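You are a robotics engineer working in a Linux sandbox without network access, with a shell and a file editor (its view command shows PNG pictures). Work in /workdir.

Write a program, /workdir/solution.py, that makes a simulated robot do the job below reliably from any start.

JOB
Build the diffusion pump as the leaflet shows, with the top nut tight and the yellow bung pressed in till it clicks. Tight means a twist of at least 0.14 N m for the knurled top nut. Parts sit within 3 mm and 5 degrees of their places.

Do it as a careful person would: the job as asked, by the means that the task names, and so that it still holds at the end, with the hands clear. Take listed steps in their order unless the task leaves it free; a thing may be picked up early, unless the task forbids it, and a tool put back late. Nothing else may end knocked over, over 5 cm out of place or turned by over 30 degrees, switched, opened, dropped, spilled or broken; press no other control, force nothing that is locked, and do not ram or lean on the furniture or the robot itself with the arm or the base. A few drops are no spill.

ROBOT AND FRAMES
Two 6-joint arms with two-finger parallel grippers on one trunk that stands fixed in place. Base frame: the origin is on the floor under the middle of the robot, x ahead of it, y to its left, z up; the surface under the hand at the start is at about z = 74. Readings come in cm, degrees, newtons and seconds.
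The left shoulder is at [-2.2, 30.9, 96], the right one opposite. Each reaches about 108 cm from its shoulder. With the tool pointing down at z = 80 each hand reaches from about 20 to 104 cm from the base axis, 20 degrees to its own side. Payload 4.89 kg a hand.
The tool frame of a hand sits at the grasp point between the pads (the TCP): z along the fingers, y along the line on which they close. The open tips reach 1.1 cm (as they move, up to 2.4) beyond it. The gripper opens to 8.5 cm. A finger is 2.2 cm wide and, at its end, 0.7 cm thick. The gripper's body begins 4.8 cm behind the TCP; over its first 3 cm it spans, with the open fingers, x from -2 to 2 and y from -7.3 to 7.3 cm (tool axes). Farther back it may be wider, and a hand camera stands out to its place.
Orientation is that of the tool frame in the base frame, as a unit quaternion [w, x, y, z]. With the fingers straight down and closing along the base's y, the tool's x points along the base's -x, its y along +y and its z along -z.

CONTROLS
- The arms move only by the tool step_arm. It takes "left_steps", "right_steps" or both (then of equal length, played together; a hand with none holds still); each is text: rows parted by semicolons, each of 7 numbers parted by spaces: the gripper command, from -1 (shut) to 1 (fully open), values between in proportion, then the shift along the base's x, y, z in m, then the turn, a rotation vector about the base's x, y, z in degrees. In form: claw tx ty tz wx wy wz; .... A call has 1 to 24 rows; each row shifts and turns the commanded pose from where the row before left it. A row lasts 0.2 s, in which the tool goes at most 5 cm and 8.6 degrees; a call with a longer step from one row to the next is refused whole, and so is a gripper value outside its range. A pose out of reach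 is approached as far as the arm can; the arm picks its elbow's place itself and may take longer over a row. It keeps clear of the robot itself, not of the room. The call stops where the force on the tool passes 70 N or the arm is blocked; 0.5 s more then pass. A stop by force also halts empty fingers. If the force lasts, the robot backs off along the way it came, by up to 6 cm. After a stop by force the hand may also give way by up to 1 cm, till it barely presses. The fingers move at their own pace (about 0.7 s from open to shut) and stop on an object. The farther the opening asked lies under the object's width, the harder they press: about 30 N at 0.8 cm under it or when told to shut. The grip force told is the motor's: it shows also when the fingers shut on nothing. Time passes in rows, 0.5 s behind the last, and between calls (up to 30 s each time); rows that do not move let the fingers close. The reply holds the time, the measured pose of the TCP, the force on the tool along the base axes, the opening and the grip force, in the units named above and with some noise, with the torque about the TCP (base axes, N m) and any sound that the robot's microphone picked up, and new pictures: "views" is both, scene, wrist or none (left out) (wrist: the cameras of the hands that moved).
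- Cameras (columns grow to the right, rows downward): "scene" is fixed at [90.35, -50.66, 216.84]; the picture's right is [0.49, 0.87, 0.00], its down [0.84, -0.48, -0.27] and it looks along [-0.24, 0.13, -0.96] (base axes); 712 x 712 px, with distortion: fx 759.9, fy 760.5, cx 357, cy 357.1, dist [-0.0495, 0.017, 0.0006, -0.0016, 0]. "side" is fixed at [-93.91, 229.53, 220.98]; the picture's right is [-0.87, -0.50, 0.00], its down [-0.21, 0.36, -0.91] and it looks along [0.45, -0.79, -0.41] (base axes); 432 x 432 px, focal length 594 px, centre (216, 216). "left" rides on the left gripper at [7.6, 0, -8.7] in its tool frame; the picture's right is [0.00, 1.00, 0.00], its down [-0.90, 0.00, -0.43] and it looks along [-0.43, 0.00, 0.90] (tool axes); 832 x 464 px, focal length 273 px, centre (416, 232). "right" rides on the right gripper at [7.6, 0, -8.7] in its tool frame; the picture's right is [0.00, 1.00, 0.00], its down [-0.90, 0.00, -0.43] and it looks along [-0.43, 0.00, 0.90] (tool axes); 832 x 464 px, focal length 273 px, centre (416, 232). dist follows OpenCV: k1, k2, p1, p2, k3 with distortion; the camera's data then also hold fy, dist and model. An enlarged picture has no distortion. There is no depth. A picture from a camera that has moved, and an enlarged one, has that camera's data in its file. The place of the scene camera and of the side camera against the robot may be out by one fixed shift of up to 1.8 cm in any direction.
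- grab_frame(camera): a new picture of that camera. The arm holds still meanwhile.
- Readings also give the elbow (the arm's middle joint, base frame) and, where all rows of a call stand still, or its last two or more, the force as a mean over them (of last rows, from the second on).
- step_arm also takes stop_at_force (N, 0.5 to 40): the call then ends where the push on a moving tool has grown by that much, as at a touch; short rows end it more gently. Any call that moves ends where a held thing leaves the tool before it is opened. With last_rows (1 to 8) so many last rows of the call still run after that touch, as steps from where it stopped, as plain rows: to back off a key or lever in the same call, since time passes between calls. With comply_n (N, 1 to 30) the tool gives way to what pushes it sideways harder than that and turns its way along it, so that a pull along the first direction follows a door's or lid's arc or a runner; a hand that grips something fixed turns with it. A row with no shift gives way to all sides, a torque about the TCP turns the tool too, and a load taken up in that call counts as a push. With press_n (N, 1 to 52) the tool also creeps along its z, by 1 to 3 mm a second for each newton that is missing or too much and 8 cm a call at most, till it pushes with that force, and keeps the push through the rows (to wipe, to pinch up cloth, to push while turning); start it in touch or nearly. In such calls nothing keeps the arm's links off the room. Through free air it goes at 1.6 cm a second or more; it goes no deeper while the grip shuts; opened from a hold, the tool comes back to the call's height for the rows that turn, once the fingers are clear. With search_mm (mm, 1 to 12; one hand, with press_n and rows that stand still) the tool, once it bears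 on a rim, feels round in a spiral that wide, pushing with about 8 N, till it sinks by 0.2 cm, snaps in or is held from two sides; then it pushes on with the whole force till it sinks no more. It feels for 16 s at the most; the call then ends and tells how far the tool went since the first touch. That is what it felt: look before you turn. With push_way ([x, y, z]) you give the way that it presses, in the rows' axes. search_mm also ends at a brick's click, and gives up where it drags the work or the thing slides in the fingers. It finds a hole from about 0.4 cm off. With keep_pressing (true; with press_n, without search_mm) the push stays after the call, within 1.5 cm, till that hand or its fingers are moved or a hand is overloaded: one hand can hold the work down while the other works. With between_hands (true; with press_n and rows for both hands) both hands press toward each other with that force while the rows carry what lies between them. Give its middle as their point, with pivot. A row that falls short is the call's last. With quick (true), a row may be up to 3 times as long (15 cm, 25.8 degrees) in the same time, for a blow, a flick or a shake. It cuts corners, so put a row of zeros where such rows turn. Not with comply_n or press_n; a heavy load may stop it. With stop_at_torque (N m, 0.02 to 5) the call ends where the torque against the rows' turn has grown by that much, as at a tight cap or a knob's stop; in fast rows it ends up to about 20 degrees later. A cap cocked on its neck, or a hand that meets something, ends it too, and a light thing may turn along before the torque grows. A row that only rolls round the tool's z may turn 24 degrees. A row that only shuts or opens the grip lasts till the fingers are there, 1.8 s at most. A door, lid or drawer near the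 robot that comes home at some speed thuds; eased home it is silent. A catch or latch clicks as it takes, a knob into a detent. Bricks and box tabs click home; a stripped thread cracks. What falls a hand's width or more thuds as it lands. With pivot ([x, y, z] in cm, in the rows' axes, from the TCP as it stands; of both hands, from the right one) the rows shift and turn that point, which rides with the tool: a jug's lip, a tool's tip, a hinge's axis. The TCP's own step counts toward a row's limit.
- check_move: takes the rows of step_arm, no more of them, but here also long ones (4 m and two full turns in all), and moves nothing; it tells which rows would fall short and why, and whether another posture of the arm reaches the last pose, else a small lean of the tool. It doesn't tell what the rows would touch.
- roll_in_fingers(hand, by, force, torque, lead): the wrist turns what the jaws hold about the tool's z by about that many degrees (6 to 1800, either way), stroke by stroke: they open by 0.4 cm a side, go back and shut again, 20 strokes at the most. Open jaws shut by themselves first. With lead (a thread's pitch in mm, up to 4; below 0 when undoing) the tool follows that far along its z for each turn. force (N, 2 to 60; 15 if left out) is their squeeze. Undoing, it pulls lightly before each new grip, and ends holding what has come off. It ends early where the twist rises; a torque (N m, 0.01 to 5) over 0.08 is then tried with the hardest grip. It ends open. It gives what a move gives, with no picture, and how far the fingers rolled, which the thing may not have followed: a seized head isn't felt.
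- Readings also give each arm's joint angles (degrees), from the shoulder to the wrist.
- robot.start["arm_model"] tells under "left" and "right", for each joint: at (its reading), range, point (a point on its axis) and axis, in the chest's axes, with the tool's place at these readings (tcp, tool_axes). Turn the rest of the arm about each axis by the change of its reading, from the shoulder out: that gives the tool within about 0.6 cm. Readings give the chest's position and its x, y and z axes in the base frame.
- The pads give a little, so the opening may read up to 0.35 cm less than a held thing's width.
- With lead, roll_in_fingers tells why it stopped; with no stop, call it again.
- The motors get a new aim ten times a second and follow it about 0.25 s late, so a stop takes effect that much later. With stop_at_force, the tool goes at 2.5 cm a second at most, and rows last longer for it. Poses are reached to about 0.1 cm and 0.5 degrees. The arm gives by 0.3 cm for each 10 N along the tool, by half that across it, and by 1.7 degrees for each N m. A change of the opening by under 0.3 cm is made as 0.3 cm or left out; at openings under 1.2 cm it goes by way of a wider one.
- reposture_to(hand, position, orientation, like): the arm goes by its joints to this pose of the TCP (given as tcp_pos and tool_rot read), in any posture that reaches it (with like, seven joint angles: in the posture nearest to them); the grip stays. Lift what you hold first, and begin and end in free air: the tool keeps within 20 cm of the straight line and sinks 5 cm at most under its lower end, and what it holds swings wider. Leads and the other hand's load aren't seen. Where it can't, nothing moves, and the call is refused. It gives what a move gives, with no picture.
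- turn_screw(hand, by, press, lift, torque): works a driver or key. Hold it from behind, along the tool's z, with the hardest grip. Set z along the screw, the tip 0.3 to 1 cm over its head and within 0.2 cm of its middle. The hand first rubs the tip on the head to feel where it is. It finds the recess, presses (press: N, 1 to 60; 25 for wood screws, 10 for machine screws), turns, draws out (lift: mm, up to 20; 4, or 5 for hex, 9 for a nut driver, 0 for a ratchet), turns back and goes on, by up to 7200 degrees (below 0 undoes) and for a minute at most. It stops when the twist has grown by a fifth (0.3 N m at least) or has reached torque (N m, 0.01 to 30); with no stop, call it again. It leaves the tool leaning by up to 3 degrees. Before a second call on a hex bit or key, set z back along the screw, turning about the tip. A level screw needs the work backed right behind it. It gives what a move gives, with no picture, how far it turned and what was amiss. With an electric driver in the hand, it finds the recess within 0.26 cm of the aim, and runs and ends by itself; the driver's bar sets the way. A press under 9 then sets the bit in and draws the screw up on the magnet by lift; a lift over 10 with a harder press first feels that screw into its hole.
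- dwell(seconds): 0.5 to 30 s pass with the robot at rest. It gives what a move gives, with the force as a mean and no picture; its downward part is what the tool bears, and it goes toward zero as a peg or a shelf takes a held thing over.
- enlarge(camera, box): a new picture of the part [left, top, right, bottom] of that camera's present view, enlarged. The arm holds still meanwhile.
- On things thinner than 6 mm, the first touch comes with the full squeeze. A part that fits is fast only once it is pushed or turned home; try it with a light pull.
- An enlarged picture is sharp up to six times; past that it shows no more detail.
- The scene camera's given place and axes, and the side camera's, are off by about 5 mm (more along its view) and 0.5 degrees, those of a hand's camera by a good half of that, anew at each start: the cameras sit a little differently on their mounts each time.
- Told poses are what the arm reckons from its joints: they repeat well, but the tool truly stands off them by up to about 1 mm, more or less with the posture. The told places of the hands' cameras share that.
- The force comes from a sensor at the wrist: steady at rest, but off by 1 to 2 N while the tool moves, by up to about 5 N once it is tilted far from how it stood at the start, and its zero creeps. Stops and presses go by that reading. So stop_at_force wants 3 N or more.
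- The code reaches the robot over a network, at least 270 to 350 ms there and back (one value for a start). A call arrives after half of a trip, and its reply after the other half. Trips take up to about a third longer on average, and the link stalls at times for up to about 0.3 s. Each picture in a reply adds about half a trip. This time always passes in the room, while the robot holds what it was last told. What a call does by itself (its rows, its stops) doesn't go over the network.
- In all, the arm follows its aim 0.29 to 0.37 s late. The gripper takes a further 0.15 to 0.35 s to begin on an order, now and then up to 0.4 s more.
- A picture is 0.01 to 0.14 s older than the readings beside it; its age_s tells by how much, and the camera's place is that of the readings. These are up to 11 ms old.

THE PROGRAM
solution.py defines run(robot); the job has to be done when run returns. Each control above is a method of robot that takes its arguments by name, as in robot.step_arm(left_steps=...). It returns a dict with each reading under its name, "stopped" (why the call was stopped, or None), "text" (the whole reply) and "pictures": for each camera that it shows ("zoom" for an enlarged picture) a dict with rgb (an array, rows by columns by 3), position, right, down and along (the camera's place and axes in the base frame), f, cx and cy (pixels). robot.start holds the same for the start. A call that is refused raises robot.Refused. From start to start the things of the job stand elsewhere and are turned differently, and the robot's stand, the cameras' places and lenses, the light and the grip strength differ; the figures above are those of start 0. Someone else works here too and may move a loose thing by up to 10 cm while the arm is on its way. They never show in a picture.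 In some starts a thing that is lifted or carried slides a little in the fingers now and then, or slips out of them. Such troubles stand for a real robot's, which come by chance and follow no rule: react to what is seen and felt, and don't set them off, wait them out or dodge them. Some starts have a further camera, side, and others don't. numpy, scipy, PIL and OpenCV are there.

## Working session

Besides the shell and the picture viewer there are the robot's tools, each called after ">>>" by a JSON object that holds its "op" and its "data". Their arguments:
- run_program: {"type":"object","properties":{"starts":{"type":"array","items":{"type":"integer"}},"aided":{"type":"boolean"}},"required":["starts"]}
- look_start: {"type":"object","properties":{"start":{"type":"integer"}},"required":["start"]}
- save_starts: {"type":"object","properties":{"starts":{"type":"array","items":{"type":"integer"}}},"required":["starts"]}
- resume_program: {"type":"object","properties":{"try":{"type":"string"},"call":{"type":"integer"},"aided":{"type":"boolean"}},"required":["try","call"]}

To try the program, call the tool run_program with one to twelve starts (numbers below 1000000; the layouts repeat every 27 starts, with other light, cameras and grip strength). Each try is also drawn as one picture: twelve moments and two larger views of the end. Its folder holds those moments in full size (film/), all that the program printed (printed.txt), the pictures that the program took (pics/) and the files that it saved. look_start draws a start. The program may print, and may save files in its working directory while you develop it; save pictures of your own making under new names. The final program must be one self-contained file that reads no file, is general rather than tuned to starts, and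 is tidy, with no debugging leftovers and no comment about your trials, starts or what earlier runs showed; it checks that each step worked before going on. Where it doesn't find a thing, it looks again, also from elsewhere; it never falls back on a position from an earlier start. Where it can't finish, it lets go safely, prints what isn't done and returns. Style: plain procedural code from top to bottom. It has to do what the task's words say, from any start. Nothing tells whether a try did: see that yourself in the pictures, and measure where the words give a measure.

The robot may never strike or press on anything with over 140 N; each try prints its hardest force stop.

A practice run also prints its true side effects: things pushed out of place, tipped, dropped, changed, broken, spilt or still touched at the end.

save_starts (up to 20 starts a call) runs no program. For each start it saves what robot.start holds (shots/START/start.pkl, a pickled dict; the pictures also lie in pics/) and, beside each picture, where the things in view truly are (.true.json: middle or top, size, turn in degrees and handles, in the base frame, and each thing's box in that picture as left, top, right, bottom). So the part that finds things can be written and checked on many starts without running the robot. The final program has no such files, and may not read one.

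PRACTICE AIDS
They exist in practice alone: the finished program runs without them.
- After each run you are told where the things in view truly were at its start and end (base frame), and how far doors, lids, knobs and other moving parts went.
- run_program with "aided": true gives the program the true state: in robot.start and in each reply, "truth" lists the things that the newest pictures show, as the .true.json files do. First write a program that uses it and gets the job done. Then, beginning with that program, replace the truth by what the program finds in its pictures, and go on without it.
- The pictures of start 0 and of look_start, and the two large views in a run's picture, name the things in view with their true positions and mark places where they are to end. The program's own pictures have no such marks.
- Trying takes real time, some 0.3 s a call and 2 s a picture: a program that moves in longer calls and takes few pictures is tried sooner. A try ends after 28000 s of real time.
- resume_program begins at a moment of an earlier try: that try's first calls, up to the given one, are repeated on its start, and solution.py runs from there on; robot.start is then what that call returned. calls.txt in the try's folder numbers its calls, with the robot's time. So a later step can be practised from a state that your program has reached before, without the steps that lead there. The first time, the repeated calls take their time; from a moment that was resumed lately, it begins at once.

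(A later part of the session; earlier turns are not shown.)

```bash
cd /workdir; cat src/c_room.py src/d_move.py src/e_find.py
```

```text
# ---------------------------------------------------------------- room for the arm

def part_posts(name, place):
    """Upright cylinders that hold the part: x, y, radius and top."""
    foot, axis = place
    slant = np.hypot(axis[0], axis[1])
    top = foot[2] - underside(name, -axis)
    end = slant * min(HEIGHT[name], OUTERMOST[name]) / 2
    heights = np.linspace(end, HEIGHT[name] - end, 1 + int(slant * HEIGHT[name] / 0.9 + 0.7))
    return [(*(foot + z * axis)[:2], np.hypot(OUTERMOST[name], end), top) for z in heights]


def all_posts(without=()):
    """Upright cylinders that hold the dish, the loose parts and the pump, but for those named."""
    posts = [(*to_base(world["bench"], [DISH[0], DISH[1], 0])[:2], DISH[2], BENCH_Z + DISH[3])]
    places = [item for item in world["loose"].items() if item[0] not in without]
    if "boiler" in world and "pump" not in without:
        x, y, yaw = world["boiler"]
        posts += [(x, y, 4.05, BENCH_Z + 3.45), (x, y, 3.65, BENCH_Z + 4.45), (x, y, 0.35, BENCH_Z + ROD_TOP)]
        for out, radius in ((PORT_OUT, 1.6), (6.0, 1.1), (4.6, 1.1)):
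            posts.append((*(on_axis(0) + out * heading(yaw))[:2], radius, BENCH_Z + PORT_TOP))
        places += [(name, (on_axis(SEAT[name]), UP)) for name in world["built"]]
    return posts + [post for name, place in places for post in part_posts(name, place)]


def ground_level(points, without):
    """The height of whatever a falling thing would land on at each point."""
    x, y, _ = np.moveaxis(to_frame(world["boiler"], points), -1, 0)
    level = BENCH_Z + PLATE_TOP * ((abs(x) < PLATE_X) & (abs(y) < PLATE_Y))
    for x, y, radius, top in all_posts(without):
        under = np.hypot(points[..., 0] - x, points[..., 1] - y) < max(radius - 0.4, 0.3)
        level = np.where(under, np.maximum(level, top), level)
    return level


def outside(*depths):
    """The distance from a block, given how far a point lies outside each of its faces."""
    depths = np.stack(np.broadcast_arrays(*depths))
    return np.linalg.norm(np.maximum(depths, 0), axis=0) + np.minimum(depths.max(0), 0)


def free_space(points, without=()):
    """How far each point is from the nearest thing but the bench top, less a margin for furniture."""
    x, y, z = np.moveaxis(to_frame(world["bench"], points), -1, 0)
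    gaps = [outside(x - SHELF_CORNER[0], y - SHELF_CORNER[1]) - 1.5,
            outside(FILE_CORNER[0] - x, y - FILE_CORNER[1], z - FILE_CORNER[2]) - 1.5,
            BENCH_SIZE[0] - 5 - x, y - 1]
    if "leaflet" in world:
        x, y, z = np.moveaxis(to_frame(world["leaflet"], points), -1, 0)
        front = (LEAFLET_SLOPE * z - x) / np.hypot(1, LEAFLET_SLOPE)
        gaps.append(outside(np.maximum(front, z - LEAFLET_HEIGHT), abs(y) - LEAFLET_WIDTH / 2, x - LEAFLET_DEPTH) - 0.5)
    if "boiler" in world:
        x, y, z = np.moveaxis(to_frame(world["boiler"], points), -1, 0)
        gaps.append(outside(abs(x) - PLATE_X - 0.2, abs(y) - PLATE_Y - 0.2, z - PLATE_TOP))
    for x, y, radius, top in all_posts(without):
        gaps.append(outside(np.hypot(points[..., 0] - x, points[..., 1] - y) - radius, points[..., 2] - top))
    return np.min(gaps, 0)


def hand_balls(gap, held):
    """Balls that fill the hand and what it holds: middle in the tool frame, and radius."""
    tip, inner = finger_reach(gap), gap / 2
    finger = [(x, inner + 0.35, tip - 0.35, 0.42) for x in (-0.75, 0, 0.75)]
    finger += [(x, inner + 0.65, tip - back, 0.75) for x in (-0.5, 0.5) for back in (1.1, 2.1, 3.1)]
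    finger += [(x, inner + 1.5, tip - 5.1, 1.9) for x in (-0.5, 0.5)]
    finger += [(0, inner / 2 + 3.3, tip / 2 - 7, 2.1), (0, 5.0, -9, 2.2), (0, 1.5, -6.9, 2.1), (-4.2, 0.8, -9.7, 1.8)]
    balls = [(x, side * y, z, radius) for x, y, z, radius in finger for side in (-1, 1)]
    balls += [(0, 0, z, 4.2) for z in (-12, -15.5, -19.5, -23.5, -27)] + [(8.05, 0, -10, 2.2), (5.3, 0, -11.5, 1.9)]
    if held:
        name, foot, axis = held
        end = min(HEIGHT[name] / 2, 2.0)
        radius = np.hypot(RADIUS[name], end)
        balls += [(*(foot + axis * z), radius) for z in np.linspace(end, HEIGHT[name] - end, 4)]
    return np.array(balls)


def arm_balls(hand, poses):
    """Balls that fill the arm at each pose, their radii, and whether the arm reaches the pose."""
    along = tool_axes(poses)[..., 2]
    wrist = poses[:, :3] - WRIST_BACK * along
    x, y, _ = (wrist - ARM_AXIS[hand]).T
    pan = np.degrees(np.arctan2(y, x) - ARM_SIDE[hand] * np.arcsin(np.minimum(13.35 / np.hypot(x, y), 1)))
    ahead, aside = heading(pan), ARM_SIDE[hand] * heading(pan + 90)
    knee = wrist - 9.97 * unit(np.cross(along, heading(pan + 90)))
    out, up = ((knee - ARM_AXIS[hand]) * ahead).sum(1), knee[:, 2] - ARM_AXIS[hand][2]
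    span = np.hypot(out, up)
    rise = np.arctan2(up, out) + np.arccos(np.clip((42.5 ** 2 + span ** 2 - 39.2 ** 2) / (85 * span), -1, 1))
    elbow = ARM_AXIS[hand] + 42.5 * (np.cos(rise)[:, None] * ahead + np.sin(rise)[:, None] * UP)
    forearm_end = knee - 13.35 * aside
    links = [(ARM_AXIS[hand] + 13.8 * aside, elbow + 13.8 * aside, 5.6, 10), (elbow + aside, elbow + 13.8 * aside, 6.2, 3),
             (elbow + 0.7 * aside, forearm_end + 0.7 * aside, 4.8, 12), (forearm_end, knee, 4.6, 4), (knee, wrist, 4.6, 3)]
    balls = np.concatenate([np.linspace(start, end, count, axis=1) for start, end, _, count in links], 1)
    radii = np.concatenate([np.full(count, radius) for _, _, radius, count in links])
    reaches = ((span < 80.8) & (out > 18) & (abs(poses[:, 3] - pan) < 162) & (abs((along * aside).sum(1)) < 0.8))
    return balls, radii, reaches


def clearance(hand, poses, gap, held=None, without=(), floor=-0.3):
    """The room round hand and arm at each pose; far below zero where the pose can't be taken."""
    poses = np.asarray(poses, float)
    flat = poses.reshape(-1, 5)
    own = hand_balls(gap, held)
    balls, radii, reaches = arm_balls(hand, flat)
    balls = np.concatenate([flat[:, None, :3] + own[:, :3] @ tool_axes(flat).transpose(0, 2, 1), balls], 1)
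    radii = np.r_[own[:, 3], radii]
    possible = reaches & ((balls[..., 2] - radii).min(1) > BENCH_Z + floor)
    room = np.full(len(flat), -99.0)
    room[possible] = (free_space(balls[possible], without) - radii).min(1)
    return room.reshape(poses.shape[:-1])


def in_sight(poses, point, without=()):
    """Whether nothing stands between the hand's camera at each pose and this point."""
    eyes = poses[:, :3] + tool_axes(poses) @ CAMERA_AT
    line = point + np.arange(3.0, 30.0)[:, None, None] * unit(eyes - point)
    return free_space(line, without).min(0) > 0.8


def backed_off(poses, distance, rise=0.0):
    """The poses drawn back along the tool and raised."""
    poses = np.array(poses, float)
    poses[..., :3] += rise * UP - distance * tool_axes(poses)[..., 2]
    return poses


def leg(start, end):
    """Poses in small steps from start to end, with the wrist on a straight line, and the rows used up to each."""
    ends = backed_off([start, end], WRIST_BACK)
    change = ends[1] - ends[0]
    count = 2 + int(max(np.linalg.norm(change[:3]), abs(change[3]) / 3, abs(change[4]) / 2.5) / 1.2)
    poses = backed_off(np.linspace(ends[0], ends[1], count), -WRIST_BACK)
    steps = np.diff(poses, axis=0)
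    rows = np.maximum(np.linalg.norm(steps[:, :3], axis=1) / 4.6, np.hypot(steps[:, 3], steps[:, 4]) / 8.0)
    return poses, np.r_[0, np.cumsum(rows)]


def find_route(hand, start, goal, gap, held):
    """The corners of a way from start to goal that keeps clear of everything."""
    def raised(pose, z):
        return np.r_[pose[:2], max(pose[2], z), pose[3:]]

    middle = (start + goal) / 2
    routes = [[start, goal]]
    for z in BENCH_Z + np.arange(16, 44, 4.5):
        over = raised(middle, z) * [1, 1, 1, 1, 0]
        routes += [[start, raised(start, z), raised(goal, z), goal], [start, raised(start, z), over, raised(goal, z), goal]]
    chance = np.random.default_rng(0)
    for z in chance.uniform(BENCH_Z + 12, BENCH_Z + 42, 120):
        via = np.r_[ARM_AXIS[hand][:2] + chance.uniform([40, -25], [80, 25]) + [0, 15 * ARM_SIDE[hand]], z,
                    chance.uniform(*sorted([start[3], goal[3] + 1e-6])), 0]
        leave, arrive = (backed_off(end, *np.maximum(chance.uniform(-10, 10, 2), 0)) for end in (start, goal))
        routes.append([start, leave, via, arrive, goal])
    at_ends = clearance(hand, [start, goal], gap, held)
    for margin, slack in ((2.0, 0.1), (0.7, 0.25), (0.1, 0.5)):
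        for corners in routes:
            poses = np.concatenate([leg(a, b)[0] for a, b in zip(corners, corners[1:])])
            need = np.full(len(poses), margin)
            for end, room in zip((start, goal), at_ends):
                near = np.linalg.norm(poses[:, :3] - end[:3], axis=1) < (10 if room > -50 else 4)
                need[near] = np.minimum(need[near], room - slack)
            if (clearance(hand, poses, gap, held) >= need).all():
                return corners
    raise Trouble("there is no clear way for the arm")


# ---------------------------------------------------------------- moving

def call(control, **arguments):
    world["reply"] = getattr(world["robot"], control)(**arguments)
    return world["reply"]


def measured(hand):
    """The hand's position and axes as the robot reads them."""
    w, x, y, z = world["reply"][hand + "_tool_rot"]
    return np.array(world["reply"][hand + "_tcp_pos"], float), Rotation.from_quat([x, y, z, w]).as_matrix()


def pose_of(hand):
    position, axes = measured(hand)
    pan = world["reply"][hand + "_joint angles"][0]
    yaw = pan + (np.degrees(np.arctan2(-axes[0, 1], axes[1, 1])) - pan + 180) % 360 - 180
    return np.r_[position, yaw, np.degrees(np.arctan2(axes[:, 2] @ heading(yaw), -axes[2, 2]))]


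def gap_of(hand):
    return world["reply"][hand + "_finger_gap"]


def row(hand, shift, spin):
    return " ".join(f"{value:.6f}" for value in (world["claw"][hand], *shift / 100, *spin))


def turn_between(start, end):
    return Rotation.from_matrix(end @ start.T).as_rotvec(degrees=True)


def drive(hand, poses, **options):
    """Plays the poses as rows, from where the hand stands. Gives the reason if that was stopped."""
    position, axes = measured(hand)
    rows = []
    for pose in poses:
        rows.append(row(hand, pose[:3] - position, turn_between(axes, tool_axes(pose))))
        position, axes = pose[:3], tool_axes(pose)
    for first in range(0, len(rows), 24):
        if call("step_arm", **{hand + "_steps": ";".join(rows[first:first + 24])}, **options)["stopped"]:
            break
    check_hold(hand)
    return world["reply"]["stopped"]


def steer(hand, position, axes, count, **options):
    """Moves in equal rows to a position with any tool axes. Gives the reason if that was stopped."""
    start, start_axes = measured(hand)
    step = row(hand, (position - start) / count, turn_between(start_axes, axes) / count)
    return call("step_arm", **{hand + "_steps": ";".join([step] * count)}, **options)["stopped"]


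def grip_width(name, axis):
    """The part's width between the fingers, when its top points this way in the tool frame."""
    return np.select([abs(axis[..., 1]) > 0.7, axis[..., 2] > -0.5], [HEIGHT[name], 2 * RADIUS[name]], WIDTH[name])[()]


def check_hold(hand):
    if world["held"][hand]:
        name, _, axis = world["held"][hand]
        width = grip_width(name, axis)
        if gap_of(hand) < min(width - 0.6, 0.8 * width):
            world["held"][hand] = None
            world["last seen"][name] = measured(hand)[0]
            raise Trouble(f"the {name} slipped out of the fingers")


def glide(hand, goal, pace=1.0):
    """Moves straight to the goal, starting and ending gently."""
    poses, rows = leg(pose_of(hand), goal)
    time = np.linspace(0, 1, 3 + int(1.25 * rows[-1] / pace))[1:]
    share = (0.5 * time + 0.5 * time ** 2 * (3 - 2 * time)) * rows[-1]
    stopped = drive(hand, np.stack([np.interp(share, rows, column) for column in poses.T], 1))
    if stopped:
        raise Trouble(f"the arm was stopped: {stopped}")


def feel_to(hand, goal, force, step=0.5):
    """Moves slowly toward the goal. Tells whether it touched something on the way."""
    start = pose_of(hand)
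    count = 2 + int(np.linalg.norm(goal[:3] - start[:3]) / step)
    return bool(drive(hand, np.linspace(start, goal, count)[1:], stop_at_force=force))


def travel(hand, goal):
    held = world["held"][hand]
    corners = find_route(hand, pose_of(hand), goal, gap_of(hand), held)
    for before, corner in zip(corners, corners[1:]):
        if np.abs(corner - before).max() > 1e-6:
            glide(hand, corner, 0.7 if held else 1.0)


def set_gap(hand, gap):
    """Opens or shuts the fingers; a gap of 0 grips."""
    world["claw"][hand] = min(2 * gap / OPEN - 1, 1)
    world["held"][hand] = None
    call("step_arm", **{hand + "_steps": ";".join([f"{world['claw'][hand]:.3f} 0 0 0 0 0 0"] * 3)})


def use(hand):
    """Makes way for this hand by sending the other one to its rest."""
    other = OTHER[hand]
    if np.linalg.norm(pose_of(other)[:3] - REST[other][:3]) > 3:
        travel(other, REST[other])


def poses_toward(hand, point, leans, yaw=0.0):
    """Poses with the TCP at this point, for this yaw and for all other ways in which the hand can be turned."""
    x, y, _ = point - ARM_AXIS[hand]
    yaws = yaw + 15 * round((np.degrees(np.arctan2(y, x)) - yaw) / 15) + np.arange(-180, 181, 7.5)
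    return np.array([[*point, yaw, lean] for lean in leans for yaw in yaws])


def look_at(hand, point, distance, yaw=0.0, without=()):
    """Brings the hand to a free view of the point, turned as near to yaw as it can be. Tells whether it could."""
    poses = backed_off(poses_toward(hand, point, (0, 15, -15, 30, -30, 45, -45)), distance)
    room = clearance(hand, poses, OPEN)
    cost = abs(poses[:, 3] - yaw) / 3 + abs(poses[:, 4]) + 60 * ~in_sight(poses, point, without)
    if room.max() > 1.5:
        travel(hand, poses[np.where(room > 1.5, cost, np.inf).argmin()])
    return room.max() > 1.5


# ---------------------------------------------------------------- finding things

def photograph(hand):
    picture = world["robot"].grab_frame(camera=hand)["pictures"][hand]
    return make_view(picture, world["mount"][hand], gap_of(hand))


def close_up(hand, point, size):
    """An enlarged view that shows about this many cm round the point."""
    position, axes = measured(hand)
    eye, camera_axes = mounted((position + axes @ CAMERA_AT, axes @ CAMERA_AXES), world["mount"][hand])
    wide = {"eye": eye, "axes": camera_axes, "f": CAMERA_F, "middle": CAMERA_MIDDLE}
    half = np.clip(size / 2 * pixels_per_cm(wide, point), 40, 225) * CAMERA_MIDDLE / CAMERA_MIDDLE[1]
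    middle = np.clip(project(wide, point), half, 2 * CAMERA_MIDDLE - half)
    box = [int(round(value)) for value in (*(middle - half), *(middle + half))]
    picture = world["robot"].enlarge(camera=hand, box=box)["pictures"]["zoom"]
    return make_view(picture, world["mount"][hand], gap_of(hand))
< truncated lines 309-339 >
...)]
    borders += [((0, y, 0.3), (LEAFLET_SLOPE * rise, y, rise), (0, -np.sign(y), 0)) for y in (-half, half)]
    return fit_borders(views, borders, frame, span)


MAP_SCALE, MAP_LEVEL = 4, 1.2


def map_cells(points, eye=None):
    """Where points lie on the bench map; with an eye, where they hide the bench from it."""
    if eye is not None:
        points = eye + (points - eye) * (eye[2] - BENCH_Z - MAP_LEVEL) / np.maximum(eye[2] - points[..., 2:], 1.0)
    return to_frame(world["bench"], points)[..., 1::-1] * MAP_SCALE


def map_point(cell):
    return to_base(world["bench"], [cell[1] / MAP_SCALE, cell[0] / MAP_SCALE, MAP_LEVEL])


def bench_map(view):
    """The view redrawn as a plan of the bench, and where that plan shows neither furniture nor the boiler."""
    rows, columns = np.mgrid[:BENCH_SIZE[0] * MAP_SCALE, :BENCH_SIZE[1] * MAP_SCALE] / MAP_SCALE
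    points = to_base(world["bench"], np.stack([rows, columns, 0 * rows + MAP_LEVEL], -1))
    pixels = project(view, points).astype(np.float32)
    colours = cv2.remap(view["rgb"], pixels[..., 0], pixels[..., 1], cv2.INTER_LINEAR)
    rays = unit(points - view["eye"])
    seen = lookup(view["open"], pixels) * (rays[..., 2] < -0.42) * (rays @ view["axes"][:, 2] > 0.3)
    seen = cv2.erode(seen.astype(np.uint8), np.ones((5, 5), np.uint8))
    seen[:12], seen[-24:], seen[:, :12], seen[:, -12:] = 0, 0, 0, 0
    blocks = [to_base(world["bench"], [(x, y, z) for x in (FILE_CORNER[0] - 1, BENCH_SIZE[0])
                                       for y in (0, FILE_CORNER[1] + 1) for z in (0, FILE_CORNER[2])])]
    if "leaflet" in world:
        side = [(0, 0), (LEAFLET_DEPTH, 0), (LEAFLET_SLOPE * LEAFLET_HEIGHT, LEAFLET_HEIGHT), (LEAFLET_DEPTH, LEAFLET_HEIGHT / 2)]
        blocks.append(to_base(world["leaflet"], [(x, y * LEAFLET_WIDTH, z) for x, z in side for y in (-0.5, 0.5)]))
    if "boiler" in world:
        blocks.append(to_base(world["boiler"], grid((1, 1), (1, 1), (1, 1)) * [PLATE_X + 0.3, PLATE_Y + 0.3, PLATE_TOP]))
    for block in blocks:
        cover(seen, map_cells(block, view["eye"]), 2)
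    hide(seen, all_posts(world["loose"]), view["eye"])
    return colours, seen


def hide(mask, posts, eye, grow=2):
    for x, y, radius, top in posts:
        ring = radius * heading(np.arange(0, 360, 20.0))
        cover(mask, map_cells(np.concatenate([ring + [x, y, BENCH_Z], ring + [x, y, top]]), eye), grow)


def patches(mask, least):
    """The middles of the mask's patches of at least so many square cm, the largest first."""
    _, _, stats, middles = cv2.connectedComponentsWithStats(mask.astype(np.uint8))
    areas = stats[1:, cv2.CC_STAT_AREA] / MAP_SCALE ** 2
    return [map_point(middles[1 + index]) for index in np.argsort(-areas) if areas[index] >= least]


def standing_out(colours, seen):
    """Where the plan is sharply brighter, or more coloured, than the bench round it."""
    value = colours.max(2)
    ground = cv2.medianBlur(np.where(seen > 0, value, np.median(value[seen > 0])).astype(np.uint8), 11 * MAP_SCALE + 1)
    darkest_near = cv2.erode(np.where(seen > 0, value, 255).astype(np.uint8), np.ones((7, 7), np.uint8))
    bright = (value > 1.25 * ground + 12) & (value > 1.4 * darkest_near + 12)
    marked = (seen > 0) & (bright | (colours[..., 0] - colours[..., 2] > 0.4 * value + 10))
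    return cv2.morphologyEx(marked.astype(np.uint8), cv2.MORPH_CLOSE, np.ones((3, 3), np.uint8))


def find_bench():
    """Finds the bench by its edges, from near the robot. Gives the views."""
    glide("left", REST["left"])
    views = []
    for aside in ([0, 0, 0, 0, 0], [0, 8, 6, 0, -10], [4, 20, 6, 0, -10]):
        glide("right", REST["right"] + aside)
        views.append(photograph("right"))
        bench, contrast = fit_bench(views, np.array([35.0, -80.0, 0.0]), 36)
        if contrast > 0.3:
            world["bench"] = bench
            return views
    raise Trouble("the bench was not found")


def find_leaflet_and_boiler():
    """Finds the leaflet by its edges and the boiler by its blue plate. Gives the views and the boiler's rough foot."""
    views = []
    for spot in ((25, 63, 0), (33, 50, 0), (33, 76, 0), (18, 70, 0)):
        travel("right", np.r_[to_base(world["bench"], spot)[:2], BENCH_Z + 38, 0, 25])
        views.append(photograph("right"))
        middle = to_base(world["bench"], [BENCH_SIZE[0] - 28, BENCH_SIZE[1] / 2, 0])
        world["leaflet"], contrast = fit_leaflet(views, np.r_[middle[:2], world["bench"][2]], 24)
        colours, seen = bench_map(views[-1])
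        blue = (seen > 0) & (colours[..., 2] > 1.4 * colours[..., 0] + 12)
        plates = patches(cv2.morphologyEx(blue.astype(np.uint8), cv2.MORPH_CLOSE, np.ones((35, 35), np.uint8)), 30)
        if contrast > 0.4 and plates:
            foot = np.r_[plates[0][:2], BENCH_Z]
            score, (foot, _) = locate(close_up("right", foot + 4 * UP, 22), "boiler", (foot, UP), 4.0, 1.0)
            if score > 0.35:
                return views, np.r_[foot[:2], BENCH_Z]
    raise Trouble("the leaflet and the boiler were not both found")


def learn_cell():
    """Finds the fixed things, and fits them again once the right camera's place on the hand is known."""
    bench_views = find_bench()
    leaflet_views, foot = find_leaflet_and_boiler()
    measure_boiler(foot)
    for view in bench_views + leaflet_views:
        view["eye"], view["axes"] = mounted(view["told"], world["mount"]["right"])
    world["bench"], _ = fit_bench(bench_views, world["bench"], 3)
    world["leaflet"], _ = fit_leaflet(leaflet_views, world["leaflet"], 3)


def measure_boiler(foot):
    """Looks at the boiler from several sides, to learn its axis and how the right camera sits on the hand."""
    world["boiler"] = np.r_[foot[:2], world["bench"][2] - 90]
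    for swing in (0, 30, -30):
        views = []
        for yaw, back, side, height in ((0, 2, 0, 28), (-90, 2, 0, 23), (0, 2, 7, 22), (90, 2, 0, 23), (0, 0, 0, 20)):
            pose = np.r_[to_base([*foot[:2], yaw + swing], [-back, side, height]), yaw + swing, 0]
            if clearance("right", pose, OPEN) > 1.5:
                travel("right", pose)
                views.append(close_up("right", foot + 8 * UP, 0.7 * height))
        if len(views) >= 3:
            mount, feet, scores = fit_mount(views, foot)
            if min(scores) > 0.45:
                break
    else:
        raise Trouble("the boiler could not be measured")
    angles = np.arange(-180, 180, 1.5)
    ports = PORT_OUT * heading(angles)
    fits = sum(agreement(view, "port", (foot + PORT_TOP * UP, UP), ports, 6.0) for view, foot in zip(views, feet))
    world["mount"]["right"], world["boiler"] = mount, np.r_[feet[-1][:2], angles[fits.argmax()]]


def recognise(hand, point, names, size):
    """Takes a close look at this point and notes which of the parts is there. Gives its name, if any fits."""
    view = close_up(hand, point, size)
    noted = {name: place for name, place in world["loose"].items()
             if name in names and np.linalg.norm(middle_of(name, place) - point) < 2.5}
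    fits = [(GOOD_FIT, None, None)]

    def consider(name, score, place, trust):
        if colour_fits(view, name, place):
            fits.append((score + trust, name, place))

    for name in names:
        consider(name, *locate(view, name, resting(name, point, UP), 1.8), 0.0)
    for name, place in noted.items():
        if perched(name, place):
            consider(name, *locate(view, name, place, 0.6), 0.15)
    if max(fit[0] for fit in fits) < 0.75:
        for name in (name for name in names if name in noted or name not in world["loose"]):
            spread, trust = (3.0, 0.1) if name == "barrel" else (2.0, -0.05)
            for tilt in FALLEN_TILTS[name]:
                consider(name, *locate_fallen(view, name, point, tilt, spread), trust)
    _, name, place = max(fits, key=lambda fit: fit[0])
    if name:
        note_loose(name, place)
    return name


def perched(name, place):
    """Whether the part lies on or leans against something, not in one of the ways that it rests on the bench."""
    foot, axis = place
    return (foot[2] + underside(name, axis) > BENCH_Z + 0.3
            or all(abs(angle_between(axis, UP) - tilt) > 4 for tilt in (0, *FALLEN_TILTS[name])))


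def small_parts():
    return [name for name in PARTS if name != "barrel" and name not in world["built"]]


def find_barrel(hand, view, points):
    """Looks whether the barrel stands or lies where it would show at one of these points."""
    fits = []
    for point in points:
        low, *spots = on_level(view, np.tile(project(view, point), (3, 1)), BENCH_Z + np.array([[4.0], [8.0], [12.0]]))
        standing = [resting("barrel", spot, UP) for spot in (low, *spots)]
        fits.append(search(view, "barrel", standing, grid((3.5, 0.3), (3.5, 0.3)), 0.3))
        if "barrel" not in world["loose"]:
            fits.append(locate_fallen(view, "barrel", low, 90, 4.5))
    fits = [(score, place) for score, place in fits if score > 0.3 and colour_fits(view, "barrel", place)]
    for _, place in sorted(fits, key=lambda fit: -fit[0])[:2]:
        if measure(hand, "barrel", place):
            return


def measure(hand, name, place):
    """Takes a close look at a part near this place and notes where it is. Tells whether it was there."""
    if name == "barrel":
        return recognise(hand, middle_of(name, place), [name], 17) == name
    return recognise(hand, middle_of(name, place), small_parts(), 2 * RADIUS[name] + 4) == name


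def note_loose(name, place):
    """Notes a part's place, and forgets any other part that was thought to be there."""
    for other, other_place in list(world["loose"].items()):
        if np.linalg.norm(middle_of(other, other_place) - middle_of(name, place)) < 0.6 * (RADIUS[name] + RADIUS[other]):
            del world["loose"][other]
    world["loose"][name] = place


def scan(hand):
    """Brings the list of loose parts up to date with what the hand's camera sees. Gives the spots that stay unexplained."""
    view = photograph(hand)
    colours, seen = bench_map(view)
    marked = standing_out(colours, seen)

    def unexplained():
        rest = marked.copy()
        hide(rest, [post for item in world["loose"].items() for post in part_posts(*item)], view["eye"], 3)
        return patches(rest, 0.9)

    for name, place in list(world["loose"].items()):
        if name in world["loose"] and plainly_gone(view, seen, marked, name, place) and not measure(hand, name, place):
            forget(name)
    if "barrel" not in world["built"]:
        find_barrel(hand, view, unexplained())
    tried = []
    while len(tried) < 16:
        fresh = [point for point in unexplained() if all(np.linalg.norm(point - old) > 1 for old in tried)]
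        if not fresh:
            break
        tried.append(fresh[0])
        recognise(hand, fresh[0], small_parts(), 9)
    return unexplained()


def forget(name):
    if name in world["loose"]:
        world["last seen"][name] = middle_of(name, world["loose"].pop(name))


def plainly_gone(view, seen, marked, name, place):
    """Whether the part's place is in full view and shows no part."""
    spot, free = np.ones_like(seen), seen.copy()
    hide(spot, part_posts(name, place), view["eye"], 0)
    hide(free, all_posts([name]), view["eye"])
    spot = spot == 0
    return spot.any() and free[spot].mean() > 0.9 and marked[spot].mean() < 0.1


def survey(wanted, yaw, distance):
    """Looks over the bench until the wanted parts are found. Gives the spots that stayed unexplained."""
    spots = [(x, y, 0) for x, y in ((40, 63), (42, 36), (42, 92), (60, 30), (60, 98), (20, 40), (20, 86))]
    lost = [np.r_[world["last seen"][name][:2], BENCH_Z] for name in wanted if name in world["last seen"]]
    odd = []
    for point in lost + list(to_base(world["bench"], spots)):
        if any(name not in world["loose"] for name in wanted) and look_at("right", point, distance, yaw):
            odd += scan("right")
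    return odd


def best_perch(views, name, point, span):
    """The best fit of the part within span of the point, on or against anything there, in two of the views."""
    tilts = [tilt for tilt in (0, 15, 30, 50, 70, 90, 130, 150, 165, 180) if tilt <= max(FALLEN_TILTS[name])]
    spots = np.r_[point[:2], 0] + grid((span, 0.3), (span, 0.3))
    skin = np.concatenate([r * heading(np.arange(0, 360, 30.0)) + z * UP for r, z in SECTION[name] + [(0, 0)]])
    reach = int((span + HEIGHT[name] + RADIUS[name]) / 0.2)
    ground = ground_level(np.r_[point[:2], 0] + grid((0.2 * reach, 0.2), (0.2 * reach, 0.2)), [name]).reshape(2 * reach + 1, -1)
    hits = []
    for axis in np.concatenate([tilted_axes(tilt, 20 if tilt > 20 else 40) for tilt in tilts]):
        feet, around = spots - axis * [1, 1, 0] * HEIGHT[name] / 2, skin @ frame_of(axis).T
        feet[:, 2] = (lookup(ground, (feet[:, None] + around - point)[..., 1::-1] / 0.2 + reach) - around[:, 2]).max(1)
        scores = np.array([agreement(view, name, (np.r_[point[:2], BENCH_Z + 1], axis), feet - np.r_[point[:2], BENCH_Z + 1],
                                     0.3 * pixels_per_cm(view, point)) for view in views])
        best = np.sort(scores, 0)[-2:].sum(0).argmax()
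        pair = scores[:, best].argsort()[-2:]
        hits.append((scores[pair, best].sum(), (feet[best], axis), [views[index] for index in pair]))
    fits = [(0.0, None)]
    for _, place, pair in sorted(hits, key=lambda hit: -hit[0])[:12]:
        score, place = refine(pair, name, place, TUMBLING, (9, 6, 4, 3, 2))
        place = top_end_first(pair[1], name, place)
        if all(colour_fits(view, name, place) for view in pair):
            fits.append((score, place))
    return max(fits, key=lambda fit: fit[0])


def hunt(name, point, span):
    """Looks from all sides for a part that may lean on or lie on other things near the point."""
    views = [close_up("right", point + 2 * UP, 2 * span + 2 * RADIUS[name])
             for yaw in (0, 80, 150, -80) if look_at("right", point + 2 * UP, 19, yaw, ["pump"] * (off_axis(point) < 1))]
    if len(views) > 1:
        score, place = best_perch(views, name, point, span)
        if score > GOOD_FIT + 0.05:
            world["loose"][name] = place


def find(name):
    """Looks for a part that is not where it was, in ever more places. Tells whether it is known now."""
    for yaw, distance in LOOKS:
        if name in world["loose"]:
            break
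        use("right")
        odd = survey([name], yaw, distance)
        last = world["last seen"].get(name, on_axis(BENCH_Z))
        spots = [(on_axis(BENCH_Z), 9.0)]
        for point in sorted(odd, key=lambda point: np.linalg.norm(point - last)):
            if all(np.linalg.norm(point - other) > 3 for other, _ in spots):
                spots.append((point, 3.0))
        for point, span in spots[:4]:
            if name not in world["loose"]:
                hunt(name, point, span + 3 * (name == "barrel"))
    return name in world["loose"]
```

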